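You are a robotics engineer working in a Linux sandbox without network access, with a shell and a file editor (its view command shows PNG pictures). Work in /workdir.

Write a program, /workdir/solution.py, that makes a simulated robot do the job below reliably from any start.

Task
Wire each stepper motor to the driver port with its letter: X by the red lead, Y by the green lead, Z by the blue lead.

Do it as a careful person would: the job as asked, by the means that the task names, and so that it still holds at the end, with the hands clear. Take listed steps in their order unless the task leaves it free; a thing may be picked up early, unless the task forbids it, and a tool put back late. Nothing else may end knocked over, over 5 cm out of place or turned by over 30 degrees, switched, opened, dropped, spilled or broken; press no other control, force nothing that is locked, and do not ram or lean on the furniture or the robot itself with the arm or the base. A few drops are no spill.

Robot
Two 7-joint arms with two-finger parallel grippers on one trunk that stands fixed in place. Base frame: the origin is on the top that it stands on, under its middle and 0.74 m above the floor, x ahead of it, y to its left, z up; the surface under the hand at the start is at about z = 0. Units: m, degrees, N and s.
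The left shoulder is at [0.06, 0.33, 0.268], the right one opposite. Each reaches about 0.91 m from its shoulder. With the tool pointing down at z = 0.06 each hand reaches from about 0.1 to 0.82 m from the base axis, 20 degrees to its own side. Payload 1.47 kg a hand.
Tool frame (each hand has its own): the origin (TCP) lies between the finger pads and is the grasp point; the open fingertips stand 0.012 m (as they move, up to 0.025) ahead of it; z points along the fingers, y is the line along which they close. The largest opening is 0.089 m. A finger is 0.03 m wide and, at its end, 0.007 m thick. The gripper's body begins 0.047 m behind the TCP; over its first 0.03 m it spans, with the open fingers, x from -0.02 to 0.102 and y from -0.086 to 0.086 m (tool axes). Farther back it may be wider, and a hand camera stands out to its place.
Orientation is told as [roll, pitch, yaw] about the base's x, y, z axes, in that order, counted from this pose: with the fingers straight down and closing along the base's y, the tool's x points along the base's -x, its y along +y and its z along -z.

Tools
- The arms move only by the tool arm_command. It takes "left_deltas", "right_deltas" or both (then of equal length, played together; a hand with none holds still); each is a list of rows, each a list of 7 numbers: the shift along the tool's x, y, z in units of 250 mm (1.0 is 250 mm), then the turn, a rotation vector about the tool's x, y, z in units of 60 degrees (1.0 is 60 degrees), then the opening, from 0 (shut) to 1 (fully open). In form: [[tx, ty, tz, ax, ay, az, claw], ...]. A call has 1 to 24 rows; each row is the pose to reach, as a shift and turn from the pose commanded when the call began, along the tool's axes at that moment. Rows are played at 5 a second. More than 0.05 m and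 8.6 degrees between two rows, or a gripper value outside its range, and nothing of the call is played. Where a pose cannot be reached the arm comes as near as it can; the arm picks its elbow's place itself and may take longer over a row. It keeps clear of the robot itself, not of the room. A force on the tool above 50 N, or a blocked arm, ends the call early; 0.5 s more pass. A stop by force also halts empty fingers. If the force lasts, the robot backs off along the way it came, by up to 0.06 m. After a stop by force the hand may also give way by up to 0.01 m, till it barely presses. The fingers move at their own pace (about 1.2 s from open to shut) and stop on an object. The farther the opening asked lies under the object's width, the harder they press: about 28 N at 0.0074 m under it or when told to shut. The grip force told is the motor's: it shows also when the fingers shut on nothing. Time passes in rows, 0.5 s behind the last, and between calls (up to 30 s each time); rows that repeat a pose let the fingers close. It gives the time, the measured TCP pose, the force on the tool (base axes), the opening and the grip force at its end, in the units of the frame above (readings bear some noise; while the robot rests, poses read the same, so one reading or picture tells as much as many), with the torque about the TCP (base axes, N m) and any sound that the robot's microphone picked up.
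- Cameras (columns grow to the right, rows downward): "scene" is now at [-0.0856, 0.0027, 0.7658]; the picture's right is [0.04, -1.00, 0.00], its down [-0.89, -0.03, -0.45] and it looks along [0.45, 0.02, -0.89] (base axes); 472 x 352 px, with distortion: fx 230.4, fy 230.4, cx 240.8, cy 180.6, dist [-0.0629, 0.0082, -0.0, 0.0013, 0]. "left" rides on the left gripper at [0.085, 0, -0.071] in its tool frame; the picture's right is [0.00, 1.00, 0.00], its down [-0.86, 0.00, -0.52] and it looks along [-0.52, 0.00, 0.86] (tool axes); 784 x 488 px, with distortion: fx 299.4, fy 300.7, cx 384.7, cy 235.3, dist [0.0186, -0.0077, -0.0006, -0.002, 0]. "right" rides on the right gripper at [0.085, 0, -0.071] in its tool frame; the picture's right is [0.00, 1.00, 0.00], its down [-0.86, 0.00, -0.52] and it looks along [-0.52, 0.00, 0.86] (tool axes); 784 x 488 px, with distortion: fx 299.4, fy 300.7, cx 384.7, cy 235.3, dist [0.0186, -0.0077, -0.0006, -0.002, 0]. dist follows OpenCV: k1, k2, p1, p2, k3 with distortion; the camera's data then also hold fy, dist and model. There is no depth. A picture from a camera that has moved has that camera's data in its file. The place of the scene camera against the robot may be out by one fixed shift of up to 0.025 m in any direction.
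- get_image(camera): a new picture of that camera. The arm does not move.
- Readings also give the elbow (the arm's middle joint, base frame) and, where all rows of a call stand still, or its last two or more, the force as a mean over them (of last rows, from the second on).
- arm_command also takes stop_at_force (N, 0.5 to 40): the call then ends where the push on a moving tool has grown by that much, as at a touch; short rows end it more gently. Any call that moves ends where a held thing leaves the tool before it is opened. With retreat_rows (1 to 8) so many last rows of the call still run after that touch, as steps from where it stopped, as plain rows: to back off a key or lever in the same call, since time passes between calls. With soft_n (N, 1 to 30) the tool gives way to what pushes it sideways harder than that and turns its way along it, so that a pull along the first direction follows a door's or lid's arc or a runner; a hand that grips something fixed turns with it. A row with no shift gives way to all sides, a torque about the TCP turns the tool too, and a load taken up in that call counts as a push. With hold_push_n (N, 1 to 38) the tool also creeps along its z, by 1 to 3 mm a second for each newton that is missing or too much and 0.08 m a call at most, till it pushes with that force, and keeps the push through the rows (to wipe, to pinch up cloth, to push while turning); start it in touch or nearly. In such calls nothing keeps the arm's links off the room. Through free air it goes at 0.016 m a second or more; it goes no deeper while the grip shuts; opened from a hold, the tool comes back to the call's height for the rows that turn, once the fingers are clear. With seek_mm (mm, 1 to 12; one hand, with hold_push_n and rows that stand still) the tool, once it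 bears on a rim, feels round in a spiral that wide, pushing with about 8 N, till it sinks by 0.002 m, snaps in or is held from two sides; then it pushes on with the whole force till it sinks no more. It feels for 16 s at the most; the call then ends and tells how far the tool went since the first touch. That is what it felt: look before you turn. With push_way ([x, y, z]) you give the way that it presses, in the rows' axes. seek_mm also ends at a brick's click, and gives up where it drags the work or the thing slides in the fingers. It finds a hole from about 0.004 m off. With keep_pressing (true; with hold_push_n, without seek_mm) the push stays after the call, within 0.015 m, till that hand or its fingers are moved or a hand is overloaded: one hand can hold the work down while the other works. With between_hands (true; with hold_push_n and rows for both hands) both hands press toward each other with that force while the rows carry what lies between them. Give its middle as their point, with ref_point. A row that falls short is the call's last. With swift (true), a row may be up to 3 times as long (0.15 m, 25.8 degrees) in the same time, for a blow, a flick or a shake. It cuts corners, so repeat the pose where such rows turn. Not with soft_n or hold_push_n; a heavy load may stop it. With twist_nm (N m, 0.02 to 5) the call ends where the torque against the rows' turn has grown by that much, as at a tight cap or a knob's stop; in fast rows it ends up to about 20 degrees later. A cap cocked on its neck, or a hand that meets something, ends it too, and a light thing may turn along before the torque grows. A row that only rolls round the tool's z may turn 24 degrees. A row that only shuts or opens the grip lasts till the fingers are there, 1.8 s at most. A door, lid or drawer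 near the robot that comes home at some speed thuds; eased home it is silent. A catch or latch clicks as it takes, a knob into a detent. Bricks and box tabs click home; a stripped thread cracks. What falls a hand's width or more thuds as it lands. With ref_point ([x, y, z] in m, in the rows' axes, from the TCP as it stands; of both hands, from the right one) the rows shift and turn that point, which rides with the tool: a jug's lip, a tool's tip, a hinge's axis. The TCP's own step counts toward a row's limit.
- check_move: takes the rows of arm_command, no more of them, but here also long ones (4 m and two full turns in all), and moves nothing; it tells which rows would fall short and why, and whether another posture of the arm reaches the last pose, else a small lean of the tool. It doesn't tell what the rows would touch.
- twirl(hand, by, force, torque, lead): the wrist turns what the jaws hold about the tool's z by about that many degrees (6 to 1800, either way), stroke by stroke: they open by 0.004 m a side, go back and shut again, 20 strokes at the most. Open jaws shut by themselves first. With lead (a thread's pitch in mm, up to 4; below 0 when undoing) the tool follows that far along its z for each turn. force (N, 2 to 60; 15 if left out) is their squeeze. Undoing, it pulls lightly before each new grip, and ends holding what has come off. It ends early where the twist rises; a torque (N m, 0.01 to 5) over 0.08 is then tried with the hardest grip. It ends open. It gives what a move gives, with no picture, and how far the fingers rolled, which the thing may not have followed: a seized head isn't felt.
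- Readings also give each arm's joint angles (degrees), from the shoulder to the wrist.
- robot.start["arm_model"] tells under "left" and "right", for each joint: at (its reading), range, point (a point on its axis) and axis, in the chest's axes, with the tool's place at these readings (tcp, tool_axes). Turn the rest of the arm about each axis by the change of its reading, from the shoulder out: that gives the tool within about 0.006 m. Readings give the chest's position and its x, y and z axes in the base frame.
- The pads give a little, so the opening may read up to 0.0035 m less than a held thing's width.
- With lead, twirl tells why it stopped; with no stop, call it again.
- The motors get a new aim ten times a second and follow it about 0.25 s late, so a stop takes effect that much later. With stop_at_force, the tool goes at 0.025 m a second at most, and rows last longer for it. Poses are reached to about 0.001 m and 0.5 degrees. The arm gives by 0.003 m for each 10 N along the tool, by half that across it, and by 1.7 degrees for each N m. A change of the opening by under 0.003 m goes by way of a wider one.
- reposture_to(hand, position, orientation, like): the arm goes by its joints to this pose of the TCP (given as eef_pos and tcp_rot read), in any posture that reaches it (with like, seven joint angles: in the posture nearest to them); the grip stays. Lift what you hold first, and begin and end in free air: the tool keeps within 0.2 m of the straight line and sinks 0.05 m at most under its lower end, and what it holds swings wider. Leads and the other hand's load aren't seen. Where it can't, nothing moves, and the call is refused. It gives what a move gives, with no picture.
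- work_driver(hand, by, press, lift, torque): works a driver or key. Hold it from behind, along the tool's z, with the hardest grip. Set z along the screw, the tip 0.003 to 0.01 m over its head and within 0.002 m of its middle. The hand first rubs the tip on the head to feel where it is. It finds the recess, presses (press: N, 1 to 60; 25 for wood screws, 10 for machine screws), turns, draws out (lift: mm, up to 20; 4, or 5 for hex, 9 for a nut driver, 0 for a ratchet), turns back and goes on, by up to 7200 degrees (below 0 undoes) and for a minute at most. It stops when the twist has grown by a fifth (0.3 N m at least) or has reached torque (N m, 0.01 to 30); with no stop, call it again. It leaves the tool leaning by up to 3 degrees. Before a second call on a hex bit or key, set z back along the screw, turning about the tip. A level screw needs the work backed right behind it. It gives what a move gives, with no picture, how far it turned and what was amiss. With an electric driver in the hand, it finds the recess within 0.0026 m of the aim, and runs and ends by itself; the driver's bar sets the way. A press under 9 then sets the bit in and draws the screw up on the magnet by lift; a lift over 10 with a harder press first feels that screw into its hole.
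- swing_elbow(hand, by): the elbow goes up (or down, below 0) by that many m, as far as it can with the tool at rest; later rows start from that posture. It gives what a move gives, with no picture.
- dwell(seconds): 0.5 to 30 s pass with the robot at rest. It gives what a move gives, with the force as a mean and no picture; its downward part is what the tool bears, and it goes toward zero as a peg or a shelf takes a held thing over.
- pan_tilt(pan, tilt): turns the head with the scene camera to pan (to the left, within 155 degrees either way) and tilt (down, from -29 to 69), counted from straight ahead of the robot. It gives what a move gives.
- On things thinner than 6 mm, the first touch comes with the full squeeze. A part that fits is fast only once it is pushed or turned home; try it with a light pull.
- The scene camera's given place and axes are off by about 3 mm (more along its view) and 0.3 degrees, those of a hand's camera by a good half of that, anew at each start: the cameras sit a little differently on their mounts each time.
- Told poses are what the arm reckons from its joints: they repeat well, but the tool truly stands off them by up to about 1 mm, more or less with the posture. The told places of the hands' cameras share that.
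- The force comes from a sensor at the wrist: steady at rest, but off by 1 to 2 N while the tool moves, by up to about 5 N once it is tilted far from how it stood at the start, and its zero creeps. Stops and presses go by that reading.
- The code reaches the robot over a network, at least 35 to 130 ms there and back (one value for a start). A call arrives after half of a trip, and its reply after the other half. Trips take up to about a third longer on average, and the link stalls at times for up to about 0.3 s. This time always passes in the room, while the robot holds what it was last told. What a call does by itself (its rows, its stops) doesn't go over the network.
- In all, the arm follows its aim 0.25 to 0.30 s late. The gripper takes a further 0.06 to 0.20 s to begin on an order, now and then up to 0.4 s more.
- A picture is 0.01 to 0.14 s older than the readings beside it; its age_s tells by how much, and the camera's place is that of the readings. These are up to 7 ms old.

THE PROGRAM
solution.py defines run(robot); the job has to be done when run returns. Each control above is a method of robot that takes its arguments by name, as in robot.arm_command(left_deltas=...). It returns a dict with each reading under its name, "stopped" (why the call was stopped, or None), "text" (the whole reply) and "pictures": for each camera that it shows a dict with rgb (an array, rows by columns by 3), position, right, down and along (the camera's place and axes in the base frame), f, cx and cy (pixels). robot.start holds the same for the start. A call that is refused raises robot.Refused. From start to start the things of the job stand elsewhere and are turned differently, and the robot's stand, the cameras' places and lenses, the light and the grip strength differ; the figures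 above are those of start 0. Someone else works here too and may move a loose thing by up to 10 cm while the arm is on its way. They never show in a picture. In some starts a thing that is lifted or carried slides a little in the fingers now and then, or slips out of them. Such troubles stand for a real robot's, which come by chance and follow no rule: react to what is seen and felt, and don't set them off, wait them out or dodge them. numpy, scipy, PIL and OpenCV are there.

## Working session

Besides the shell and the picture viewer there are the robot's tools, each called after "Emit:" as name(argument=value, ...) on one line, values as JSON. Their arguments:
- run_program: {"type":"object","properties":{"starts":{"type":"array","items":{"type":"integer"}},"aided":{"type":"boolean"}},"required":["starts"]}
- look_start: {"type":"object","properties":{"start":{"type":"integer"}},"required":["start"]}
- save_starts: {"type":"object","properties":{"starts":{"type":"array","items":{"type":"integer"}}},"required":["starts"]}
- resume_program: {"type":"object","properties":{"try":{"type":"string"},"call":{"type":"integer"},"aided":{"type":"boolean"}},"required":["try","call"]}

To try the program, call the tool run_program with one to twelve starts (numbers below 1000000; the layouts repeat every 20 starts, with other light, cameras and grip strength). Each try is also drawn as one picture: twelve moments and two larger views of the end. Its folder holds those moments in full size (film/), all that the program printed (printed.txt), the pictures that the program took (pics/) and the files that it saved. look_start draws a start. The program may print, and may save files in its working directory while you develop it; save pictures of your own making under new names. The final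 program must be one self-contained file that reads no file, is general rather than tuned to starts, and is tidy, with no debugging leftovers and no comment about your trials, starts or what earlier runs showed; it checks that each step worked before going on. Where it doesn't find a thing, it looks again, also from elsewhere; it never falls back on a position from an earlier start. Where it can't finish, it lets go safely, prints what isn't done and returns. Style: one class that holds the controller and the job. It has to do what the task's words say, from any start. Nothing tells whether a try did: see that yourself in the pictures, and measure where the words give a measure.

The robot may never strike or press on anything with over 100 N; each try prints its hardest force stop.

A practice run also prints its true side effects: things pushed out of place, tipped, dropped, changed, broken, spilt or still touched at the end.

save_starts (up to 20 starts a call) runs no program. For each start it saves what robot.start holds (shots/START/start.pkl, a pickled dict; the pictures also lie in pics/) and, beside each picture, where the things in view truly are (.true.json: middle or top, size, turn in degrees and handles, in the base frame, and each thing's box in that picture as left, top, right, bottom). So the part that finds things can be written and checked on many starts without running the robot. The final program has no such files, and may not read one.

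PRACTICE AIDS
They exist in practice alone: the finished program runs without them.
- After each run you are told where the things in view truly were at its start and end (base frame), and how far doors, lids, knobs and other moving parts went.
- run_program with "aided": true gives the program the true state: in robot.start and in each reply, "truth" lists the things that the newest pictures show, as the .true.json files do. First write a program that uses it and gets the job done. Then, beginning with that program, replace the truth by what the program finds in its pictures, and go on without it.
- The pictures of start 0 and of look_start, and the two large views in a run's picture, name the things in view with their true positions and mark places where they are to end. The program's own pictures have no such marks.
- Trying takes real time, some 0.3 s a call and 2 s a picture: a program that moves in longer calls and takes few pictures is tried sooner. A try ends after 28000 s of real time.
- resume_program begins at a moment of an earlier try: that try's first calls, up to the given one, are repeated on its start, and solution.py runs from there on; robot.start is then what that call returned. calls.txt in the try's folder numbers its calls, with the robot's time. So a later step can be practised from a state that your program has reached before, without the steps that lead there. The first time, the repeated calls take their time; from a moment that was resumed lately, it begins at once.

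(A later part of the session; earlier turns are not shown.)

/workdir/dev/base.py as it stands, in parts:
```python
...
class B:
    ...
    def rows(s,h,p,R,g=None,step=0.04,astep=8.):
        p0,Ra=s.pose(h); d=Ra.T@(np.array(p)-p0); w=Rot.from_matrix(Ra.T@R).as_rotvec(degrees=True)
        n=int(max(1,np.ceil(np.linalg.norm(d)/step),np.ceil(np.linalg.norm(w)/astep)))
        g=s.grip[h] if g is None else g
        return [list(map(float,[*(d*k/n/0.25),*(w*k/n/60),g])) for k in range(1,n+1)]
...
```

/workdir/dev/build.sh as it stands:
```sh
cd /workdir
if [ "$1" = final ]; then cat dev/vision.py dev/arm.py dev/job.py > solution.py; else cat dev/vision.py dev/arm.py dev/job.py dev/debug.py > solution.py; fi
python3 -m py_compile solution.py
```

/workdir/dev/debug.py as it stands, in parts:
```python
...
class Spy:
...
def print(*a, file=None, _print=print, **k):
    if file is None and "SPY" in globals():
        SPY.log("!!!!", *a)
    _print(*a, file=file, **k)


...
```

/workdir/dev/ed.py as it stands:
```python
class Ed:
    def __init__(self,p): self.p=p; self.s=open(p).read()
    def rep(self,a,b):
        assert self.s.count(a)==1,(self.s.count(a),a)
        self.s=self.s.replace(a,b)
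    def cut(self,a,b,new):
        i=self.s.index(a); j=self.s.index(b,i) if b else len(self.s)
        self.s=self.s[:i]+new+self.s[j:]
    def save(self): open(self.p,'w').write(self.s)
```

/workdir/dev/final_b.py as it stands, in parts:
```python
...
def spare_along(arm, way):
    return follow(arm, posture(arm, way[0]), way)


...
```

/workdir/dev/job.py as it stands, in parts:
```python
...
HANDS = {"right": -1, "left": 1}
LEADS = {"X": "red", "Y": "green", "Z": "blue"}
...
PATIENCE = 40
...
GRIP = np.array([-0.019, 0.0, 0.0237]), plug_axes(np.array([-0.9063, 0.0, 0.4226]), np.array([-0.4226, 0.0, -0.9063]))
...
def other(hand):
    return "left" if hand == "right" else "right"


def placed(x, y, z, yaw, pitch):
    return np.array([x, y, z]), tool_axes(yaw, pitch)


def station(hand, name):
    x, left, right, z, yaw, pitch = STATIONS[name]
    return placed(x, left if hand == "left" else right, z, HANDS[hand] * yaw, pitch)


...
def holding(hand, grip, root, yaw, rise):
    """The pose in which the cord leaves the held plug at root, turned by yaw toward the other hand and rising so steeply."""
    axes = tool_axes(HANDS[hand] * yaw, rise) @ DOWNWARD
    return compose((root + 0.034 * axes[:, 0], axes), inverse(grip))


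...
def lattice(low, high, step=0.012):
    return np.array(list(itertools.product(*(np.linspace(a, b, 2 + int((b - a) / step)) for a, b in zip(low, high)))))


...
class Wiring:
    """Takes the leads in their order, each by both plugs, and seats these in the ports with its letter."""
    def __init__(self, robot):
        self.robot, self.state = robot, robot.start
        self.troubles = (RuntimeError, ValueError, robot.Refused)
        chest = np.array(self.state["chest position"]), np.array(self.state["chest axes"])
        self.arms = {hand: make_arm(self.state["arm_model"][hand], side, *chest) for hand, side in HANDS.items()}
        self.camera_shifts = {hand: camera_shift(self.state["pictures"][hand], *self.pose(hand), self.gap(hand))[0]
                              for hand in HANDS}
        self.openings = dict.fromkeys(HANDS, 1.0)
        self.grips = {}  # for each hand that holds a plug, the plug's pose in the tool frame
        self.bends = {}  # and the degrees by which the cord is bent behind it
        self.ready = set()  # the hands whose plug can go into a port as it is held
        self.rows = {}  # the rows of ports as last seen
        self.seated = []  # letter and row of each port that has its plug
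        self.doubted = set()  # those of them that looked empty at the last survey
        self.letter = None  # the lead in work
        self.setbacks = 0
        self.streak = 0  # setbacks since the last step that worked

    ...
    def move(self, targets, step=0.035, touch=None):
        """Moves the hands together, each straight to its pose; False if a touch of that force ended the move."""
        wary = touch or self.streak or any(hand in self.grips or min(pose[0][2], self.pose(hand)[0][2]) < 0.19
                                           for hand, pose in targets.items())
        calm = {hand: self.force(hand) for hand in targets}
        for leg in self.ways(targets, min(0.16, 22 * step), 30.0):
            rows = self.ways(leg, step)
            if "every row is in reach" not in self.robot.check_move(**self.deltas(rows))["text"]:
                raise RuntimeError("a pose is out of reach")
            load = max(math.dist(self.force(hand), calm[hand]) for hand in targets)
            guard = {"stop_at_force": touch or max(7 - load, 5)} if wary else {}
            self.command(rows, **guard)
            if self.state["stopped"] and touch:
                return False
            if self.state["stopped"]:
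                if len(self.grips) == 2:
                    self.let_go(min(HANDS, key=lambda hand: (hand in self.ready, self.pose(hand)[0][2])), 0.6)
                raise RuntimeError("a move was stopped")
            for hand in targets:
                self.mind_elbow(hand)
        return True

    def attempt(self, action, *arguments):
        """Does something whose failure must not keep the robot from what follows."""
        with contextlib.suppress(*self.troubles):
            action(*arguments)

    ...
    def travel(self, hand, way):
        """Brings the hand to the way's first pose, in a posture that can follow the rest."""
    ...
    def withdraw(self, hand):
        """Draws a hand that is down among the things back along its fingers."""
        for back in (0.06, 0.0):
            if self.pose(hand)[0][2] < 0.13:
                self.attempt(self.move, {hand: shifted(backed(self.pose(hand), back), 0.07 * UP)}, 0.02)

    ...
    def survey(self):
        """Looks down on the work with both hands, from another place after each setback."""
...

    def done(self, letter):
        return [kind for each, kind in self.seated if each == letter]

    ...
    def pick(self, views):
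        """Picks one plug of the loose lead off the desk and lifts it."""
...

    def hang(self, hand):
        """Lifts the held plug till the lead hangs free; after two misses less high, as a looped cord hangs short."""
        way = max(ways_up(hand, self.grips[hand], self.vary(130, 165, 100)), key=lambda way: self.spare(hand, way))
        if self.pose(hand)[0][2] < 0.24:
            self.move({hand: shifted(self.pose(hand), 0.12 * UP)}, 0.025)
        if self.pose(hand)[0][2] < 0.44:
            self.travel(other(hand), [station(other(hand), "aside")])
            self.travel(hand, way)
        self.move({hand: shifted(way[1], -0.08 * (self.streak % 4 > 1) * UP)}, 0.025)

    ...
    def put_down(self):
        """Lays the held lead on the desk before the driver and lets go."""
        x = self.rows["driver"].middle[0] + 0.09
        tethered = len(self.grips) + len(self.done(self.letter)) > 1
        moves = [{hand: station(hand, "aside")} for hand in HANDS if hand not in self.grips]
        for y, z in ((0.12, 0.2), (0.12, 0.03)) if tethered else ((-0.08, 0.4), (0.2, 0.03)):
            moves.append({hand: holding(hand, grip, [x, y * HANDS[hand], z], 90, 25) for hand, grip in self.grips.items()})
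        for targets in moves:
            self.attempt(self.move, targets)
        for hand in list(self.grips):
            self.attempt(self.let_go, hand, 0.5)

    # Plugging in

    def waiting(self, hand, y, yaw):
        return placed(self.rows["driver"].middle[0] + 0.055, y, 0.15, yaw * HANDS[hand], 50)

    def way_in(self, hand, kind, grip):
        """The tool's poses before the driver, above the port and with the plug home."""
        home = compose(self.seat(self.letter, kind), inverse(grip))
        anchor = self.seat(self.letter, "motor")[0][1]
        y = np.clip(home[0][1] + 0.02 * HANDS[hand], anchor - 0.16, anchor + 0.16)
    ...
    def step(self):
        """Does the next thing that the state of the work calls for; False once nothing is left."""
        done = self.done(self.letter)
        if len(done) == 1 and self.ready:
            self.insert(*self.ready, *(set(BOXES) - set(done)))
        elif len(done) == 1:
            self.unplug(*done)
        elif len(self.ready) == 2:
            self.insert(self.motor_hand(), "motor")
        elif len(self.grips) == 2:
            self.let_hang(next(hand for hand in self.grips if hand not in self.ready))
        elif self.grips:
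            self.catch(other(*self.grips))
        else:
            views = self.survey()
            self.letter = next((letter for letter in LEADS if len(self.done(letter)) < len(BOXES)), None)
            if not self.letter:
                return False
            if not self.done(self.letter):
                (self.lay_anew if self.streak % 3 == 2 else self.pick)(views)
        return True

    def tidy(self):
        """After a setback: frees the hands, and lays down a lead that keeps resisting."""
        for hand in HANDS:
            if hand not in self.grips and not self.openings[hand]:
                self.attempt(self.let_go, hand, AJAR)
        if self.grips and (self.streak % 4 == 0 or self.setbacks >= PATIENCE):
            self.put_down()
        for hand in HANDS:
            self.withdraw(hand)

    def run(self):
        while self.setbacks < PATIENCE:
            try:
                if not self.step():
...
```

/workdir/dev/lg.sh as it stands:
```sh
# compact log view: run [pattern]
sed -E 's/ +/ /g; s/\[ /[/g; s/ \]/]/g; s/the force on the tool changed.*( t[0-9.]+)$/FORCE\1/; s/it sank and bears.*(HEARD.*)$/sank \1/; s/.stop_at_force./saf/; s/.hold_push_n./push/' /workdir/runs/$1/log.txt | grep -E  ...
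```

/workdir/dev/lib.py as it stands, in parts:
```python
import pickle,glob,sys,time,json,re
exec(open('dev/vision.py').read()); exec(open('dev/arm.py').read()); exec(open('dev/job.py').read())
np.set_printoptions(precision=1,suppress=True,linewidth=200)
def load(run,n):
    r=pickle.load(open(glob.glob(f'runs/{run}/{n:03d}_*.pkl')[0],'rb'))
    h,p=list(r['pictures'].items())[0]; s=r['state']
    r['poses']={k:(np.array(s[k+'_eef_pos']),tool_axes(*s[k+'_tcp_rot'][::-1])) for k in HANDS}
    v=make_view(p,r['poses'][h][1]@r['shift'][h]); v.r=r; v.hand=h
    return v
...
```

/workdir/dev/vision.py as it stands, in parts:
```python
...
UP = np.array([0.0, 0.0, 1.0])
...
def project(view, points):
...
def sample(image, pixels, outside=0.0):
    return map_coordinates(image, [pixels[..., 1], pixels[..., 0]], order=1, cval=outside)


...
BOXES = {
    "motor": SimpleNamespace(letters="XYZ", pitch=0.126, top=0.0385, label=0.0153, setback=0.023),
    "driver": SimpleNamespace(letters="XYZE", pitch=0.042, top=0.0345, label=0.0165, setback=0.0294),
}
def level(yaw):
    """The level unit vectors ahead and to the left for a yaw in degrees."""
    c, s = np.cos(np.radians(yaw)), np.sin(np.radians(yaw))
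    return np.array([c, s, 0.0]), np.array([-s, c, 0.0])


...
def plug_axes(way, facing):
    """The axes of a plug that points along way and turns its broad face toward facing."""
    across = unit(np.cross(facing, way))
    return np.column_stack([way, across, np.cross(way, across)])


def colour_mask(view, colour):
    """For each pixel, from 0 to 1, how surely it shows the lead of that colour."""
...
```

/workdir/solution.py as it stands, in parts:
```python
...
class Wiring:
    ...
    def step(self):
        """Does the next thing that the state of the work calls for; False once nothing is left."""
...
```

```bash
cd /workdir; cp dev/job.py dev/job_b.py; cat > /tmp/e.py <<'EOF'
exec(open('dev/ed.py').read())
e=Ed('dev/job.py')
e.rep('''        self.letter = None  # the lead in work
''','''        self.letter = None  # the lead in work
        self.cleared = []  # a lead's letter for each time that it was to be moved out of the way
''')
e.rep('''    def done(self, letter):
''','''    def lies_over_driver(self, views, letter):
        row = self.rows["driver"]
        top = row.middle + lattice((-0.05, -0.08, 0.003), (0.005, 0.08, 0.02), 0.004) @ np.array([*level(row.yaw), UP])
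        seen = np.min([sample(colour_mask(view, LEADS[letter]), project(view, top)) for view in views], axis=0)
        return np.sum(seen > 0.5) > 8

    def done(self, letter):
''')
e.rep('''    def hang(self, hand):
''','''    def clear_away(self, views):
        """Moves a lead off the driver ahead of its turn, as the cords that go in before it would trap it there."""
        self.cleared.append(self.letter)
        try:
            self.pick(views)
        finally:
            if self.grips:
                self.put_down()

    def hang(self, hand):
''')
e.rep('''        for y, z in ((0.12, 0.2), (0.12, 0.03)) if tethered else ((-0.08, 0.4), (0.2, 0.03)):
            moves.append({hand: holding(hand, grip, [x, y * HANDS[hand], z], 90, 25) for hand, grip in self.grips.items()})
''','''        for y, z in ((0.12, 0.2), (0.12, 0.03)) if tethered else ((-0.11, 0.4), (0.16, 0.03)):
            moves.append({hand: holding(hand, grip, [x, 0.035 + y * HANDS[hand], z], 90, 25)
                          for hand, grip in self.grips.items()})
''')
e.rep('''    # Plugging in
''','''    def shed_cord(self, hand):
        """Turns the hand's camera down over the free desk, so that a cord that hangs on it slides off."""
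        x = self.rows["driver"].middle[0] + 0.15
        way = [placed(x, 0.06, 0.35, 0, 10), placed(x, 0.06, 0.3, 0, -85)]
        self.travel(other(hand), [station(other(hand), "aside")])
        self.travel(hand, way)
        for pose in way[::-1]:
            self.move({hand: pose})

    # Plugging in
''')
e.cut('''            views = self.survey()
            self.letter = next(''','''        return True

    def tidy''','''            views = self.survey()
            unwired = [letter for letter in LEADS if len(self.done(letter)) < len(BOXES)]
            if not unwired:
                return False
            in_the_way = [letter for letter in unwired[1:] if not self.done(letter) and self.cleared.count(letter) < 2
                          and self.lies_over_driver(views, letter)]
            self.letter = (in_the_way or unwired)[0]
            if in_the_way:
                self.clear_away(views)
            elif not self.done(self.letter):
                (self.lay_anew if self.streak % 3 == 2 else self.pick)(views)
''')
e.rep('''        if self.grips and (self.streak % 4 == 0 or self.setbacks >= PATIENCE):
            self.put_down()
        for hand in HANDS:
            self.withdraw(hand)
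''','''        if self.grips and (self.streak % 4 == 0 or self.setbacks >= PATIENCE):
            self.put_down()
        for hand in HANDS:
            self.withdraw(hand)
        if self.streak % 8 == 0 and self.rows:
            for hand in HANDS:
                self.attempt(self.shed_cord, hand)
''')
e.rep('''"""After a setback: frees the hands, and lays down a lead that keeps resisting."""''','''"""After a setback: frees the hands, and rids them of a lead that keeps resisting."""''')
e.save()
EOF
python3 /tmp/e.py; diff dev/job_b.py dev/job.py
cat > dev/t52.py <<'EOF'
exec(open('dev/lib.py').read())
for d in ('runs/032_start240','runs/032_start245','runs/032_start250'):
  steps=pickle.load(open(d+'/steps.dat','rb'))
  J=Wiring.__new__(Wiring); vars(J).update(pickle.loads(list(steps.values())[1]))
  x=J.rows['driver'].middle[0]; print(d,J.rows['driver'].middle*1000)
  for hand,side in HANDS.items():
    print(hand,'shed',round(spare_along(J.arms[hand],[placed(x+0.15,0.06,0.35,0,10),placed(x+0.15,0.06,0.3,0,-85)])))
    for grip in (GRIP,(np.array([0.0115,0,0.0215]),plug_axes(np.array([1.,0,0]),-UP)),(np.array([-0.0115,0,0.0215]),plug_axes(np.array([-1.,0,0]),-UP))):
        print(hand,'down',[round(spare_along(J.arms[hand],[holding(hand,grip,[x+.09,y0,z0],90,25),holding(hand,grip,[x+.09,y1,0.03],90,25)])) for y0,y1,z0 in ((-0.08*side,0.2*side,.4),(0.035-0.11*side,0.035+0.16*side,.4),(0.12*side,0.12*side,.2),(0.035+0.12*side,0.035+0.12*side,.2))])
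EOF
python3 dev/t52.py; head -8 runs/033_start260/calls.txt; python3 - <<'EOF'
import json,glob
xs=[]
for f in sorted(glob.glob('/workdir/shots/*/pics/*scene*.true.json')+glob.glob('/workdir/shots/*/*scene*.true.json'))[:20]:
    t=json.load(open(f))
    t=t if isinstance(t,list) else t.get('things',t)
    print(f.split('/')[3],[(k['name'][:3],[round(v,2) for v in k['centre'][:2]]) for k in t if 'plug' in k['name'] or 'driver unit' in k['name']])
EOF
```

```text
128a129
>         self.cleared = []  # a lead's letter for each time that it was to be moved out of the way
335a337,342
>     def lies_over_driver(self, views, letter):
>         row = self.rows["driver"]
>         top = row.middle + lattice((-0.05, -0.08, 0.003), (0.005, 0.08, 0.02), 0.004) @ np.array([*level(row.yaw), UP])
>         seen = np.min([sample(colour_mask(view, LEADS[letter]), project(view, top)) for view in views], axis=0)
>         return np.sum(seen > 0.5) > 8
> 
409a417,425
>     def clear_away(self, views):
>         """Moves a lead off the driver ahead of its turn, as the cords that go in before it would trap it there."""
>         self.cleared.append(self.letter)
>         try:
>             self.pick(views)
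>         finally:
>             if self.grips:
>                 self.put_down()
> 
498,499c514,516
<         for y, z in ((0.12, 0.2), (0.12, 0.03)) if tethered else ((-0.08, 0.4), (0.2, 0.03)):
<             moves.append({hand: holding(hand, grip, [x, y * HANDS[hand], z], 90, 25) for hand, grip in self.grips.items()})
---
>         for y, z in ((0.12, 0.2), (0.12, 0.03)) if tethered else ((-0.11, 0.4), (0.16, 0.03)):
>             moves.append({hand: holding(hand, grip, [x, 0.035 + y * HANDS[hand], z], 90, 25)
>                           for hand, grip in self.grips.items()})
504a522,530
>     def shed_cord(self, hand):
>         """Turns the hand's camera down over the free desk, so that a cord that hangs on it slides off."""
>         x = self.rows["driver"].middle[0] + 0.15
>         way = [placed(x, 0.06, 0.35, 0, 10), placed(x, 0.06, 0.3, 0, -85)]
>         self.travel(other(hand), [station(other(hand), "aside")])
>         self.travel(hand, way)
>         for pose in way[::-1]:
>             self.move({hand: pose})
> 
634,635c660,661
<             self.letter = next((letter for letter in LEADS if len(self.done(letter)) < len(BOXES)), None)
<             if not self.letter:
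---
>             unwired = [letter for letter in LEADS if len(self.done(letter)) < len(BOXES)]
>             if not unwired:
637c663,668
<             if not self.done(self.letter):
---
>             in_the_way = [letter for letter in unwired[1:] if not self.done(letter) and self.cleared.count(letter) < 2
>                           and self.lies_over_driver(views, letter)]
>             self.letter = (in_the_way or unwired)[0]
>             if in_the_way:
>                 self.clear_away(views)
>             elif not self.done(self.letter):
642c673
<         """After a setback: frees the hands, and lays down a lead that keeps resisting."""
---
>         """After a setback: frees the hands, and rids them of a lead that keeps resisting."""
649a681,683
>         if self.streak % 8 == 0 and self.rows:
>             for hand in HANDS:
>                 self.attempt(self.shed_cord, hand)
runs/032_start240 [308.2  78.3  34.5]
right shed 30
right down [33, 18, 41, 41]
right down [19, 15, 15, 14]
right down [19, 15, 15, 14]
left shed 27
left down [33, 32, 41, 38]
left down [19, 19, 15, 16]
left down [19, 19, 15, 16]
runs/032_start245 [322.9  54.   34.5]
right shed 25
right down [33, 12, 42, 41]
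right down [20, 16, 15, 14]
right down [20, 16, 15, 14]
left shed 29
left down [33, 33, 42, 40]
left down [20, 19, 15, 17]
left down [20, 19, 15, 17]
runs/032_start250 [313.2  85.7  34.5]
right shed 28
right down [33, 16, 42, 41]
right down [19, 15, 15, 14]
right down [19, 15, 15, 14]
left shed 28
left down [33, 33, 42, 39]
left down [19, 19, 15, 16]
left down [19, 19, 15, 16]
1 2.8 s reposture_to
2 2.9 s check_move
3 3.7 s arm_command
4 6.6 s reposture_to
5 6.7 s check_move
6 7.5 s arm_command
7 7.6 s get_image
8 7.7 s get_image
0 [('red', [0.38, -0.23]), ('red', [0.41, -0.27]), ('gre', [0.34, -0.05]), ('gre', [0.29, -0.06]), ('blu', [0.38, 0.36]), ('blu', [0.37, 0.31]), ('ste', [0.29, 0.08])]
1 [('red', [0.43, -0.23]), ('red', [0.42, -0.28]), ('gre', [0.37, -0.09]), ('gre', [0.32, -0.11]), ('blu', [0.39, 0.37]), ('blu', [0.36, 0.33]), ('ste', [0.29, 0.04])]
10 [('red', [0.43, -0.2]), ('red', [0.41, -0.24]), ('gre', [0.46, 0.08]), ('gre', [0.41, 0.06]), ('blu', [0.36, 0.34]), ('blu', [0.39, 0.3]), ('ste', [0.29, 0.08])]
11 [('red', [0.44, -0.12]), ('red', [0.45, -0.17]), ('gre', [0.44, -0.04]), ('gre', [0.39, -0.04]), ('blu', [0.37, 0.25]), ('blu', [0.38, 0.2]), ('ste', [0.31, 0.08])]
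12 [('red', [0.34, -0.16]), ('red', [0.35, -0.21]), ('gre', [0.44, 0.05]), ('gre', [0.39, 0.05]), ('blu', [0.46, 0.28]), ('blu', [0.44, 0.23]), ('ste', [0.3, 0.05])]
13 [('red', [0.32, -0.15]), ('red', [0.33, -0.2]), ('gre', [0.42, -0.04]), ('gre', [0.37, -0.03]), ('blu', [0.45, 0.26]), ('blu', [0.44, 0.21]), ('ste', [0.29, 0.08])]
14 [('red', [0.36, -0.22]), ('red', [0.39, -0.26]), ('gre', [0.38, -0.06]), ('gre', [0.33, -0.09]), ('blu', [0.41, 0.3]), ('blu', [0.43, 0.25]), ('ste', [0.3, 0.05])]
15 [('red', [0.36, -0.17]), ('red', [0.34, -0.22]), ('gre', [0.34, -0.1]), ('gre', [0.29, -0.09]), ('blu', [0.38, 0.33]), ('blu', [0.4, 0.28]), ('ste', [0.31, 0.05])]
16 [('red', [0.4, -0.23]), ('red', [0.37, -0.28]), ('gre', [0.4, -0.13]), ('gre', [0.36, -0.1]), ('blu', [0.37, 0.34]), ('blu', [0.39, 0.29]), ('ste', [0.28, 0.06])]
17 [('red', [0.35, -0.1]), ('red', [0.35, -0.16]), ('gre', [0.44, 0.03]), ('gre', [0.4, -0.0]), ('blu', [0.4, 0.3]), ('blu', [0.42, 0.26]), ('ste', [0.29, 0.07])]
18 [('red', [0.39, -0.1]), ('red', [0.42, -0.15]), ('gre', [0.43, 0.04]), ('gre', [0.38, 0.02]), ('blu', [0.38, 0.28]), ('blu', [0.39, 0.23]), ('ste', [0.29, 0.04])]
19 [('red', [0.44, -0.14]), ('red', [0.45, -0.19]), ('gre', [0.38, -0.06]), ('gre', [0.33, -0.08]), ('blu', [0.43, 0.37]), ('blu', [0.44, 0.32]), ('ste', [0.29, 0.05])]
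2 [('red', [0.31, -0.2]), ('red', [0.28, -0.24]), ('gre', [0.42, 0.07]), ('gre', [0.36, 0.07]), ('blu', [0.44, 0.3]), ('blu', [0.4, 0.24]), ('ste', [0.3, 0.08])]
3 [('red', [0.38, -0.1]), ('red', [0.37, -0.15]), ('gre', [0.46, -0.02]), ('gre', [0.41, -0.04]), ('blu', [0.46, 0.31]), ('blu', [0.43, 0.27]), ('ste', [0.3, 0.08])]
4 [('red', [0.33, -0.2]), ('red', [0.29, -0.24]), ('gre', [0.45, -0.01]), ('gre', [0.4, -0.03]), ('blu', [0.37, 0.3]), ('blu', [0.4, 0.25]), ('ste', [0.29, 0.07])]
5 [('red', [0.35, -0.16]), ('red', [0.36, -0.21]), ('gre', [0.44, -0.07]), ('gre', [0.4, -0.1]), ('blu', [0.37, 0.26]), ('blu', [0.4, 0.22]), ('ste', [0.3, 0.06])]
6 [('red', [0.3, -0.18]), ('red', [0.3, -0.23]), ('gre', [0.43, -0.07]), ('gre', [0.38, -0.04]), ('blu', [0.41, 0.27]), ('blu', [0.41, 0.21]), ('ste', [0.3, 0.07])]
7 [('red', [0.42, -0.14]), ('red', [0.41, -0.19]), ('gre', [0.43, -0.04]), ('gre', [0.39, -0.07]), ('blu', [0.4, 0.34]), ('blu', [0.42, 0.29]), ('ste', [0.31, 0.08])]
8 [('red', [0.35, -0.11]), ('red', [0.38, -0.15]), ('gre', [0.46, 0.08]), ('gre', [0.42, 0.1]), ('blu', [0.41, 0.31]), ('blu', [0.41, 0.26]), ('ste', [0.29, 0.07])]
9 [('red', [0.31, -0.24]), ('red', [0.3, -0.29]), ('gre', [0.46, -0.03]), ('gre', [0.41, -0.01]), ('blu', [0.44, 0.32]), ('blu', [0.46, 0.27]), ('ste', [0.29, 0.06])]
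```

```bash
cd /workdir; python3 - <<'EOF'
import pickle,os
os.system('sh dev/build.sh')
s=pickle.load(open('runs/032_start240/steps.dat','rb')); print(list(s)[:5])
open('solution.py','a').write(f"""
RESUME = {s[0]!r}

def run(robot):
    global SPY
    SPY = Spy(robot)
    SPY.job = job = Wiring.__new__(Wiring)
    vars(job).update(pickle.loads(RESUME), robot=SPY, troubles=(RuntimeError, ValueError, robot.Refused), cleared=[], state=robot.start)
    try:
        job.step()
        print("cleared", job.cleared, job.grips)
        for hand in HANDS:
            job.withdraw(hand)
        for hand in HANDS:
            job.shed_cord(hand)
        job.step()
        print("cleared", job.cleared, job.letter, list(job.grips))
    except Exception:
        print(traceback.format_exc())
""")
EOF
head -3 runs/032_start240/calls.txt
```

```text
[0, 51, 102, 130, 181]
1 2.6 s reposture_to
2 2.7 s check_move
3 3.6 s arm_command
```

Emit:
resume_program(try="032_start240", call=1)

```text
start 240: the program ran to its end; ended at 284 s after 205 calls; force stops 0; side effects: none; picture: runs/034_start240/film.png
truly, at the start (base frame, m): red motor lead middle [0.287, -0.311, 0.003]; red plug middle [0.383, -0.228, 0.007], turned -61.0 degrees; red plug middle [0.408, -0.273, 0.007], turned -61.0 degrees; green motor lead middle [0.274, 0.045, 0.036]; green plug middle [0.343, -0.047, 0.007], turned -176.0 degrees; green plug middle [0.29, -0.055, 0.008], turned -173.0 degrees; blue motor lead middle [0.255, 0.358, 0.003]; blue plug middle [0.382, 0.359, 0.007], turned -101.0 degrees; blue plug middle [0.372, 0.308, 0.007], turned -101.0 degrees; stepper driver unit middle [0.287, 0.078, 0.017], turned 91.0 degrees; humidity gauge middle [0.42, -0.415,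 0.01], turned 90.0 degrees; dry box hood middle [0.235, -0.41, 0.1], turned 165.0 degrees; motor test rig middle [0.198, 0.069, 0.036], turned 89.0 degrees
truly, at the end (base frame, m): red motor lead middle [0.287, -0.311, 0.003]; red plug middle [0.383, -0.228, 0.007], turned -61.0 degrees; red plug middle [0.408, -0.273, 0.007], turned -61.0 degrees; green motor lead middle [0.3, 0.009, 0.021]; green plug middle [0.359, 0.181, 0.012], turned -46.0 degrees; green plug middle [0.394, -0.133, 0.009], turned -168.0 degrees; blue motor lead middle [0.255, 0.358, 0.003]; blue plug middle [0.382, 0.359, 0.007], turned -101.0 degrees; blue plug middle [0.372, 0.308, 0.007], turned -101.0 degrees; humidity gauge middle [0.42, -0.415, 0.01], turned 90.0 degrees; stepper driver unit middle [0.287, 0.078, 0.017], turned 91.0 degrees; motor test rig middle [0.198, 0.069, 0.036], turned 89.0 degrees; dry box hood middle [0.233, -0.411, 0.1], turned 165.0 degrees; desiccant pod middle [0.415, -0.505, 0.009], turned 90.0 degrees; boxed gear set middle [0.365, 0.705, 0.018], turned 98.0 degrees; tub of bushes middle [0.235, 0.715, 0.019], turned 80.0 degrees
cleared ['Y'] {}
cleared ['Y', 'Y'] Y []
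```

View /workdir/runs/034_start240/film.png

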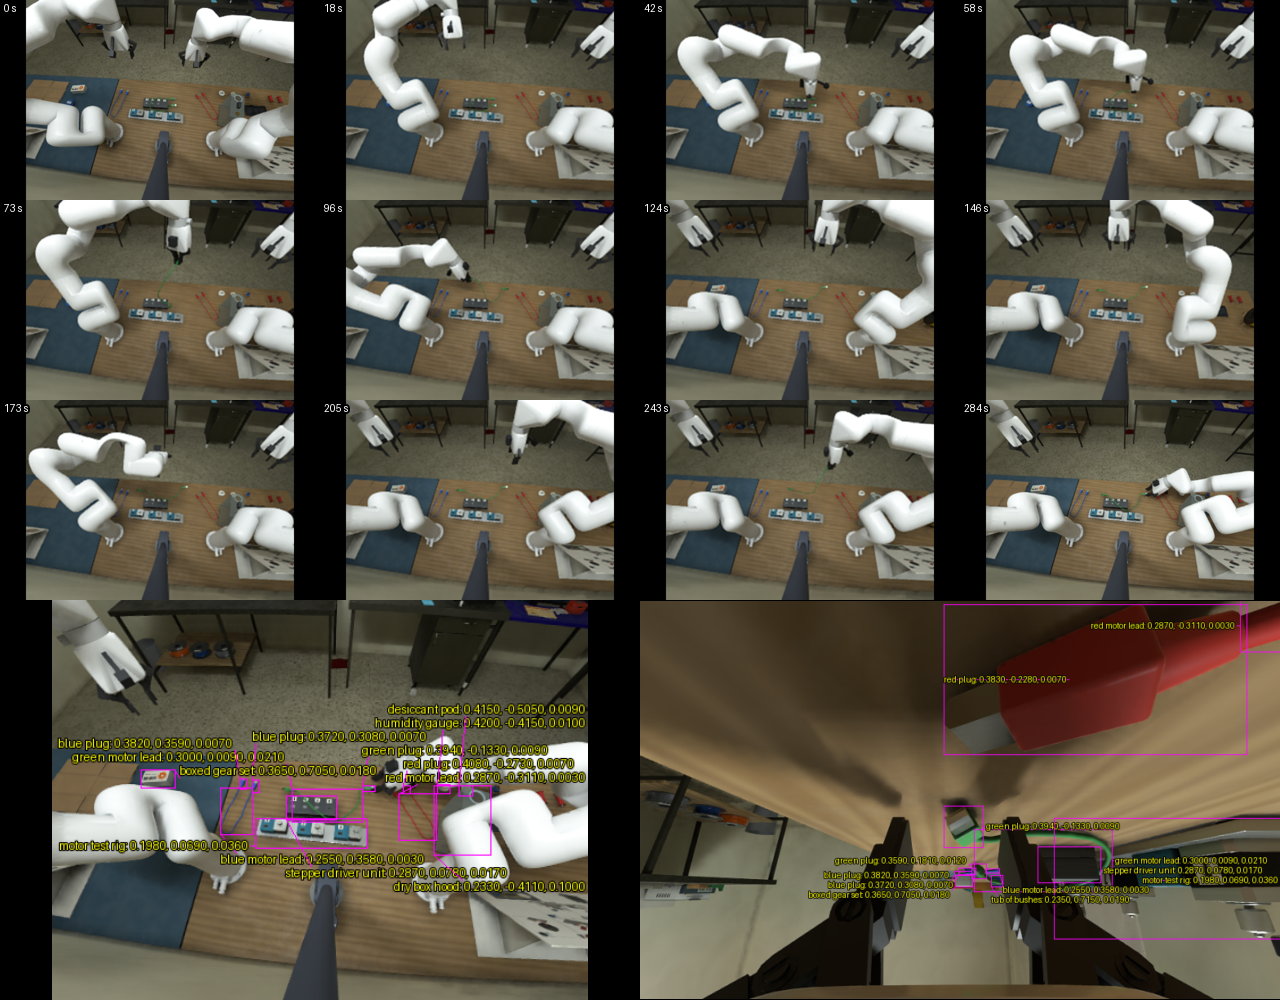

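```bash
cd /workdir; ls runs/034_start240/pics; sh dev/lg.sh 034_start240 . 190 | grep -v reposture | head -130
```

```text
008_right.json
008_right.png
009_left.json
009_left.png
035_left.json
035_left.png
039_left.json
039_left.png
042_left.json
042_left.png
186_right.json
186_right.png
187_left.json
187_left.png
204_right.json
204_right.png
208_right.json
208_right.png
211_right.json
211_right.png
2 survey>travel r [480.3 -100.2 328.8] [0 37 -10] F[0.3 0.3 -0.7] g88.8 j[-15 43 63 61 -8 118 -124] s44 t3.6
5 survey>travel l [480. 199.5 329.1] [0 37 10] F[-0.4 0.3 0.] g88.8 j[-33 40 70 70 -11 119 -132] s44 t7.5
6 survey PIC 1 right
7 survey PIC 2 left
 find_row YZX [211. 96.6 38.5] yaw -1.1 s0.86
 find_row YZX [211.9 94.2 38.5] yaw -1.2 s0.88
 find_row XYZE [307.7 78.8 34.5] yaw 1.2 s0.87
 find_row XYZE [308.2 78.3 34.5] yaw 1.0 s0.90
 find_plugs [342.1 -51.5 10.] a[4.7 -99.9 -0.4] w[99.7 4.7 -5.8] m0.040 | [289.6 -59.7 8.5] a[8.2 -99.3 -8.7] w[-15.7 -9.9 98.3] m0.041
9 clear_away>pick>reach_for>travel r [447. -217. 346.1] [-2 28 -24] F[0.5 -1.2 -0.2] g88.8 j[-53 16 72 89 2 107 -135] s19 t12.4
10 clear_away>pick>reach_for>travel>mind_elbow swing_elbow r [447.2 -216.6 346.1] [-2 28 -24] F[0. -0.2 -0.2] g88.8 j[-59 35 92 89 -12 109 -119] s45 t13.6
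12 clear_away>pick>reach_for>travel r [412. -333.3 364.1] [-2 19 -38] F[-0.1 0.6 -0.4] g88.8 j[-96 38 116 102 -18 106 -116] s50 t15.2
14 clear_away>pick>reach_for>travel r [380.7 -449.6 380.1] [0 10 -50] F[0. 0.1 -0.5] g88.8 j[-114 47 126 106 -28 108 -114] s63 t16.8
15 clear_away>pick>reach_for>travel>mind_elbow swing_elbow r [380.5 -450.2 379.9] [0 10 -50] F[-0.3 0. -0.1] g88.8 j[-126 37 128 107 -20 103 -124] s47 t17.9
17 clear_away>pick>reach_for>travel l [434.1 120.2 323.2] [7 25 40] F[0.3 0.3 0.2] g31.6 j[-48 16 77 95 4 96 -110] s20 t19.4
18 clear_away>pick>reach_for>travel>mind_elbow swing_elbow l [434.1 120.4 323.7] [7 25 40] F[0.5 0. -0.3] g31.6 j[-52 34 93 95 -9 96 -97] s42 t20.6
20 clear_away>pick>reach_for>travel l [388.1 40.2 316.9] [6 12 67] F[-0.1 0.5 0.] g31.6 j[-65 19 111 108 -5 80 -66] s23 t22.2
21 clear_away>pick>reach_for>travel>mind_elbow swing_elbow l [387.7 39.7 316.9] [6 12 67] F[0. 0. 0.4] g31.6 j[-52 36 108 107 -21 83 -52] s44 t23.4
23 clear_away>pick>reach_for>travel l [341.4 -40.5 311.] [0 0 93] F[-0.3 -0.3 0.1] g31.6 j[-45 13 105 106 -14 77 -23] s17 t25.1
24 clear_away>pick>reach_for>travel>mind_elbow swing_elbow l [341.4 -40.6 311.4] [0 0 93] F[0. -0.3 -0.2] g31.6 j[-29 36 105 104 -35 87 -6] s46 t26.4
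26 clear_away>pick l [385.5 -22.3 231.6] [0 0 93] F[0.3 -0.1 -0.1] g31.6 j[-30 41 96 111 -42 78 -8] s48 {saf: 7.0} t30.9
28 clear_away>pick l [429.9 -6.1 151.2] [0 0 93] F[0.4 0.1 0.1] g31.6 j[-27 46 84 113 -50 70 -10] s49 {saf: 6.625834261322606} t35.4
29 clear_away>pick PIC 3 left
31 clear_away>pick l [300. -11.9 151.3] [0 0 93] F[0.1 -0.2 0.1] g31.6 j[-35 42 98 131 -46 65 2] s45 {saf: 7.0} t41.5
32 clear_away>pick PIC 4 left
34 clear_away>pick l [341.7 -39.3 81.] [0 0 93] F[0.1 0.4 0.] g31.6 j[-19 45 78 124 -54 59 2] s45 {saf: 7.0} t46.1
35 clear_away>pick PIC 5 left
 find_plugs [342.2 -51.5 8.] a[7.5 -99.7 -2.2] w[99.6 7.4 4.9] m0.024
37 clear_away>pick l [340.9 -40.5 49.] [0 0 94] F[0.3 0.1 0.2] g31.6 j[-15 47 72 124 -57 55 6] s44 {saf: 7.0} t49.1
39 clear_away>pick l [341.7 -39.8 29.4] [0 0 95] F[-0.1 -0.1 0.3] g31.6 j[-13 47 69 125 -60 53 8] s44 {saf: 6} t50.9
40 clear_away>pick>close_on>set_fingers l [341.9 -40. 28.9] [0 0 95] F[0. 0. -0.1] g15.2 j[-13 47 69 125 -60 52 8] s44 t52.6
42 clear_away>pick l [341.5 -40.7 136.3] [0 0 94] F[0.1 0. 0.] g14.8 j[-24 42 87 122 -48 64 1] s44 {saf: 7.0} t57.6
44 clear_away>pick l [342.3 -39.7 244.4] [0 0 93] F[0.1 -0.1 -0.1] g14.8 j[-30 39 100 113 -39 78 -3] s45 {saf: 6.858578643762691} t62.7
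46 clear_away>pick l [341.6 -39.4 351.6] [0 0 93] F[0.1 -0.1 -0.3] g14.8 j[-28 34 105 97 -32 92 -8] s45 {saf: 6.858578643762691} t67.8
48 clear_away>put_down>attempt r [380.4 -450.2 380.] [0 10 -50] F[-0.1 0. -0.5] g88.8 j[-126 38 128 107 -21 103 -123] s47 t68.8
50 clear_away>put_down>attempt l [351.6 -40.6 361.7] [6 -2 121] F[0.3 -0.1 -0.3] g15.2 j[-27 30 98 92 -23 92 13] s40 {saf: 7.0} t70.3
52 clear_away>put_down>attempt l [360.5 -41.8 370.1] [10 -6 151] F[0.1 0.2 0.1] g15.2 j[-29 26 94 90 -14 89 35] s34 {saf: 6.7} t71.9
53 clear_away>put_down>attempt>mind_elbow swing_elbow l [360.2 -42. 370.3] [10 -6 150] F[0. -0.1 -0.1] g15.2 j[-28 31 98 90 -20 91 40] s42 t73.0
55 clear_away>put_down>attempt l [370. -42.9 380.7] [12 -12 179] F[0.3 0.2 -0.2] g15.2 j[-34 27 97 91 -11 86 62] s36 {saf: 6.7550510257216825} t74.6
57 clear_away>put_down>attempt l [379.2 -44. 389.4] [10 -17 -152] F[-0.1 -0.2 -0.3] g15.2 j[-44 21 100 95 -3 80 85] s29 {saf: 6.776393202250021} t76.1
58 clear_away>put_down>attempt>mind_elbow swing_elbow l [378.8 -44.1 390.1] [10 -17 -152] F[0.1 -0.1 -0.1] g15.2 j[-39 33 104 94 -15 82 94] s44 t77.3
60 clear_away>put_down>attempt l [389.4 -44.6 399.1] [6 -22 -121] F[0.4 0. -0.1] g15.2 j[-49 27 108 99 -10 74 118] s36 {saf: 6.776393202250021} t78.8
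62 clear_away>put_down>attempt l [397.5 -46.8 409.4] [0 -23 -90] F[-0.2 -0.1 -0.3] g15.2 j[-60 21 115 101 -6 68 144] s27 {saf: 6.66833752096446} t80.6
63 clear_away>put_down>attempt>mind_elbow swing_elbow l [397.5 -46.7 409.8] [0 -23 -90] F[0. 0. 0.] g15.2 j[-48 34 113 100 -21 72 155] s45 t81.8
65 clear_away>put_down>attempt l [398.2 43.8 286.6] [0 -24 -90] F[0.5 -0.1 -0.1] g15.2 j[-68 48 117 128 -31 59 153] s53 {saf: 7.0} t88.7
67 clear_away>put_down>attempt l [397.1 133.9 162.2] [0 -23 -90] F[0.1 -0.3 0.2] g14.8 j[-82 55 105 146 -44 49 145] s57 {saf: 6.480384757729337} t95.6
68 clear_away>put_down>attempt>mind_elbow swing_elbow l [397.2 133.6 162.5] [0 -23 -90] F[-0.1 0. 0.1] g14.8 j[-87 45 108 147 -32 43 136] s46 t96.7
70 clear_away>put_down>attempt l [398. 223.8 39.5] [0 -24 -90] F[0. -0.1 0.3] g14.8 j[-85 43 79 153 -44 28 123] s43 {saf: 6.858578643762691} t103.6
71 clear_away>put_down>attempt>let_go>set_fingers l [397.9 223.7 39.5] [0 -24 -90] F[0.2 0. 0.3] g43.9 j[-85 43 79 153 -44 28 123] s43 t105.3
!!!! cleared ['Y'] {}
73 withdraw>attempt l [398. 248. 164.7] [0 -24 -90] F[0.1 0. 0.2] g43.9 j[-107 53 110 148 -32 54 121] s54 {saf: 7.0} t111.1
76 shed_cord>travel l [380.3 518.9 380.8] [0 10 50] F[0.2 0. 0.1] g43.9 j[-124 38 120 100 -25 105 -132] s50 t117.9
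78 shed_cord>travel r [400.1 -322.3 372.9] [0 10 -38] F[-0.1 0.3 -0.1] g88.8 j[-118 32 133 110 -14 98 -122] s36 t119.6
80 shed_cord>travel r [419.6 -195.7 364.4] [0 10 -25] F[-0.1 -0.7 0.4] g88.8 j[-106 18 133 105 -6 93 -126] s20 t121.2
81 shed_cord>travel>mind_elbow swing_elbow r [419.4 -195.5 364.8] [0 10 -25] F[-0.2 0.4 -0.1] g88.8 j[-79 35 119 104 -21 97 -110] s45 t122.5
83 shed_cord>travel r [438.6 -66.8 357.7] [0 10 -13] F[-0.3 -0.3 -0.3] g88.8 j[-42 24 91 90 -15 94 -118] s32 t124.0
84 shed_cord>travel>mind_elbow swing_elbow r [438.9 -67.8 358.5] [0 10 -13] F[-0.4 0.4 -0.2] g88.8 j[-41 32 97 90 -23 97 -111] s44 t125.1
86 shed_cord>travel r [457.3 60.8 349.7] [0 10 0] F[0. 0.2 0.] g88.8 j[3 43 73 59 -32 106 -116] s51 t127.0
88 shed_cord r [458.1 60.5 337.] [0 -14 0] F[-0.4 0.3 0.4] g88.8 j[-16 29 84 90 -41 81 -110] s36 t128.4
90 shed_cord r [457.4 59.5 324.6] [0 -37 0] F[0.1 0.1 -0.1] g88.8 j[-35 15 97 110 -55 62 -96] s18 t129.8
91 shed_cord>mind_elbow swing_elbow r [457. 61. 325.1] [0 -37 0] F[0.2 0. 0.] g88.8 j[-26 37 102 109 -74 80 -88] s44 t131.1
93 shed_cord r [457.7 59.4 312.4] [0 -61 0] F[0. 0.3 0.4] g88.8 j[-31 27 102 123 -94 74 -70] s30 t132.4
94 shed_cord>mind_elbow swing_elbow r [458.1 59.3 312.6] [0 -61 0] F[0.4 0.4 0.4] g88.8 j[-25 41 103 123 -102 88 -71] s46 t133.6
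96 shed_cord r [458.4 59.5 300.] [-3 -85 4] F[0.6 1. 0.2] g88.8 j[-15 30 88 132 -120 94 -53] s32 t135.2
97 shed_cord>mind_elbow swing_elbow r [458.3 60.1 299.8] [-3 -85 3] F[0.5 0.5 0.4] g88.8 j[-14 44 92 133 -128 105 -59] s47 t136.3
99 shed_cord r [458.4 60.1 313.1] [0 -61 0] F[0.3 0.3 0.5] g88.8 j[-20 53 106 124 -110 99 -74] s60 t137.7
100 shed_cord>mind_elbow swing_elbow r [458.1 60.4 312.9] [0 -61 0] F[0.3 0.6 0.] g88.8 j[-25 40 103 123 -102 87 -71] s45 t138.8
102 shed_cord r [458.3 60.2 324.3] [0 -38 0] F[-0.1 0.5 0.4] g88.8 j[-22 47 106 109 -82 89 -87] s57 t140.3
103 shed_cord>mind_elbow swing_elbow r [458.7 59.7 324.3] [0 -38 0] F[-0.4 0. 0.3] g88.8 j[-25 39 103 109 -76 82 -88] s47 t141.4
105 shed_cord r [457.6 59.6 337.2] [0 -14 0] F[0.1 0.5 -0.1] g88.8 j[-15 45 97 88 -58 93 -102] s58 t142.8
106 shed_cord>mind_elbow swing_elbow r [457.5 59.9 337.6] [0 -14 0] F[-0.2 0.2 0.1] g88.8 j[-16 36 91 89 -50 87 -105] s46 t143.9
108 shed_cord r [458.1 60.4 350.3] [0 10 0] F[0. 0.3 -0.1] g88.8 j[2 46 81 59 -38 108 -113] s59 t145.4
109 shed_cord>mind_elbow swing_elbow r [458.2 60.4 350.2] [0 10 0] F[-0.1 0.5 0.1] g88.8 j[3 41 71 60 -31 105 -116] s49 t146.5
111 shed_cord>travel r [440. -67.7 357.3] [0 10 -12] F[-0.1 -0.2 -0.3] g88.8 j[-42 25 92 90 -16 95 -117] s34 t148.2
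112 shed_cord>travel>mind_elbow swing_elbow r [439.9 -67.2 357.3] [0 10 -12] F[-0.3 0.5 0.1] g88.8 j[-40 34 97 89 -24 98 -111] s45 t149.3
114 shed_cord>travel r [418.5 -195.5 366.1] [0 10 -25] F[0.1 0.1 -0.1] g88.8 j[-74 41 119 104 -26 100 -105] s54 t151.1
116 shed_cord>travel r [398.8 -321.6 372.2] [0 10 -38] F[-0.3 0.1 -0.3] g88.8 j[-92 52 128 109 -30 107 -102] s68 t152.7
117 shed_cord>travel>mind_elbow swing_elbow r [399. -321.3 372.3] [0 10 -37] F[-0.1 0.3 -0.1] g88.8 j[-110 37 131 110 -18 99 -117] s44 t153.9
119 shed_cord>travel r [379.7 -450.9 379.3] [0 10 -50] F[0.2 -0.1 -0.2] g88.8 j[-120 43 127 107 -25 105 -119] s56 t155.4
120 shed_cord>travel>mind_elbow swing_elbow r [379.8 -450.2 379.7] [0 10 -50] F[0.2 0.2 -0.1] g88.8 j[-126 38 128 107 -21 103 -123] s48 t156.5
122 shed_cord>travel l [406.3 365.8 369.9] [0 10 34] F[0.2 0.2 0.5] g43.9 j[-115 34 128 108 -18 100 -129] s41 t158.2
124 shed_cord>travel l [431.8 213.7 360.7] [0 10 16] F[0.6 -0.2 0.2] g43.9 j[-99 19 125 104 -8 94 -135] s23 t160.0
125 shed_cord>travel>mind_elbow swing_elbow l [431.8 212.8 360.4] [0 10 16] F[0.1 0.1 0.2] g43.9 j[-81 32 117 103 -20 98 -123] s42 t161.2
127 shed_cord>travel l [459.1 61.1 349.6] [0 10 0] F[0.2 0.2 0.1] g43.9 j[-30 27 82 84 -19 98 -128] s35 t163.0
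129 shed_cord l [457.9 59.7 337.8] [0 -14 0] F[-0.3 0. 0.3] g43.9 j[-67 22 117 110 -32 73 -121] s27 t164.4
130 shed_cord>mind_elbow swing_elbow l [457.9 59.9 337.8] [0 -14 0] F[0. 0.1 0.2] g43.9 j[-54 34 113 108 -43 81 -113] s42 t165.6
132 shed_cord l [459.1 61.2 324.7] [0 -37 0] F[0.2 -0.1 0.1] g43.9 j[-68 36 127 128 -67 68 -97] s38 t167.0
134 shed_cord l [457.9 60.1 311.7] [1 -61 0] F[0.1 0.1 0.3] g43.9 j[-76 33 133 142 -94 66 -73] s29 t168.3
135 shed_cord>mind_elbow swing_elbow l [458. 59.6 312.2] [1 -61 -1] F[0. -0.4 0.5] g43.9 j[-61 45 125 142 -100 79 -75] s44 t169.5
137 shed_cord l [458.5 61. 299.7] [2 -85 -2] F[0.1 -0.1 0.4] g43.9 j[-62 32 121 152 -122 85 -52] s30 t170.9
138 shed_cord>mind_elbow swing_elbow l [458.2 60.2 300.7] [2 -85 -3] F[0.1 -0.1 0.2] g43.9 j[-51 47 113 154 -129 97 -60] s46 t172.1
140 shed_cord l [458.2 60.4 312.4] [0 -61 0] F[-0.1 0.1 -0.1] g43.9 j[-51 58 122 143 -107 92 -78] s60 t173.4
141 shed_cord>mind_elbow swing_elbow l [458.4 60.5 312.8] [-1 -61 1] F[0.4 -0.2 0.4] g43.9 j[-60 47 124 143 -101 81 -75] s46 t174.6
143 shed_cord l [457.4 59.5 325.3] [0 -37 0] F[0.2 0.2 0.7] g43.9 j[-53 51 123 127 -78 84 -93] s57 t176.3
144 shed_cord>mind_elbow swing_elbow l [458.1 60.2 325.3] [0 -37 0] F[0.3 -0.1 0.1] g43.9 j[-61 42 124 127 -72 75 -95] s46 t177.4
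146 shed_cord l [457.8 59.5 337.2] [0 -14 0] F[0.4 0. 0.6] g43.9 j[-49 41 113 107 -50 86 -109] s52 t178.7
148 shed_cord l [458.2 60.4 350.4] [0 10 0] F[0.4 -0.2 0.1] g43.9 j[-30 43 96 82 -34 104 -118] s57 t180.1
149 shed_cord>mind_elbow swing_elbow l [458.3 60.4 350.4] [0 10 0] F[0.3 0.2 0.5] g43.9 j[-31 34 89 83 -26 100 -124] s45 t181.2
151 survey>travel r [413.9 -333.6 363.5] [-2 19 -38] F[0.5 0.1 0.] g88.8 j[-108 24 118 102 -8 103 -129] s30 t182.8
152 survey>travel>mind_elbow swing_elbow r [413.6 -334. 363.] [-2 19 -38] F[0.3 -0.1 -0.2] g88.8 j[-97 35 115 102 -16 106 -119] s46 t183.9
154 survey>travel r [446.7 -216.3 346.9] [-2 28 -24] F[0.3 -0.1 0.3] g88.8 j[-60 31 90 89 -9 108 -122] s41 t185.5
156 survey>travel r [479.9 -100. 330.6] [0 37 -10] F[0.6 0. -0.2] g88.8 j[-18 48 73 61 -14 119 -120] s53 t187.1
158 survey>travel l [480.2 200.3 329.6] [0 37 10] F[0.2 0.3 -0.1] g43.9 j[-35 46 79 69 -17 122 -127] s55 t189.1
159 survey PIC 6 right
160 survey PIC 7 left
 find_row YZX [211. 96.7 38.5] yaw -1.1 s0.92
 find_row YZX [211.9 94.4 38.5] yaw -1.2 s0.95
 find_row XYZE [307.6 78.9 34.5] yaw 1.0 s0.87
 find_row XYZE [308.1 78.3 34.5] yaw 0.9 s0.89
 find_plugs [452.4 -140.1 14.8] a[15.4 -97.4 16.6] w[96. 18.8 20.9] m0.035 | [398.5 224.6 11.3] a[15.9 96.6 -20.4] w[-77.2 25. 58.5] m0.037
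162 clear_away>pick>reach_for>travel l [446.6 306.6 346.1] [2 28 24] F[0.2 -0.2 0.2] g43.9 j[-70 35 94 89 -15 113 -129] s46 t194.9
164 clear_away>pick>reach_for>travel l [412.7 412.7 363.8] [2 19 38] F[-0.3 -0.1 0.1] g43.9 j[-101 38 112 98 -21 110 -127] s51 t196.7
166 clear_away>pick>reach_for>travel l [381.3 519.9 380.6] [1 10 50] F[0.3 -0.2 0.1] g43.9 j[-117 44 120 99 -30 109 -126] s59 t198.4
167 clear_away>pick>reach_for>travel>mind_elbow swing_elbow l [381.3 519.9 380.5] [0 10 50] F[0.3 -0.1 0.1] g43.9 j[-125 36 119 100 -24 105 -133] s47 t199.5
170 clear_away>pick>reach_for>travel r [450.5 -128.4 313.7] [0 0 99] F[0.2 -0.2 0.] g32.4 j[-64 34 111 109 -31 85 134] s42 t206.9
172 clear_away>pick r [493.4 -107.1 234.2] [0 0 99] F[-0.2 0. 0.] g32.4 j[-49 33 91 110 -35 74 134] s39 {saf: 7.0} t211.4
174 clear_away>pick r [535. -84.5 154.5] [0 0 99] F[0.2 -0.1 0.] g32.0 j[-32 40 73 105 -42 67 136] s41 {saf: 6.552786404500042} t215.9
175 clear_away>pick PIC 8 right
177 clear_away>pick r [406.5 -105.3 154.4] [0 0 99] F[0. -0.2 0.2] g32.4 j[-62 34 101 133 -39 60 144] s36 {saf: 7.0} t222.0
178 clear_away>pick PIC 9 right
180 clear_away>pick r [449.9 -128.8 83.9] [0 0 99] F[0. -0.2 0.1] g32.4 j[-49 36 79 131 -47 52 142] s36 {saf: 7.0} t226.4
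181 clear_away>pick PIC 10 right
 find_plugs [453.7 -141.4 13.1] a[17.3 -96. 22.1] w[92.9 23.4 28.7] m0.035
183 clear_away>pick r [452.1 -130.4 50.5] [0 0 100] F[0.1 -0.2 -0.1] g32.0 j[-43 38 71 131 -51 48 143] s36 {saf: 7.0} t229.5
185 clear_away>pick r [452. -130.2 31.8] [0 0 100] F[0.3 0. 0.] g32.4 j[-41 40 68 131 -54 46 145] s37 {saf: 6} t231.3
186 clear_away>pick>close_on>set_fingers r [452. -130.4 31.8] [0 0 100] F[-0.3 -0.3 0.3] g15.2 j[-41 40 68 131 -54 46 145] s37 t232.9
188 clear_away>pick r [451. -129.3 139.] [0 0 100] F[-0.1 -0.3 -0.4] g15.2 j[-57 34 90 128 -40 59 137] s36 {saf: 7.0} t238.0
190 clear_away>pick r [451. -129.7 247.6] [0 0 100] F[-0.2 0. -0.3] g15.2 j[-66 33 107 119 -33 74 134] s38 {saf: 6.271989011071948} t243.1
192 clear_away>pick r [450.5 -129.1 354.] [0 0 99] F[-0.1 -0.1 -0.2] g15.2 j[-66 30 113 103 -28 90 131] s39 {saf: 6.321767001687473} t248.1
194 clear_away>put_down>attempt l [379. 520.7 379.8] [0 10 50] F[0.3 0.2 -0.2] g43.9 j[-125 37 120 101 -24 105 -133] s49 t249.9
```

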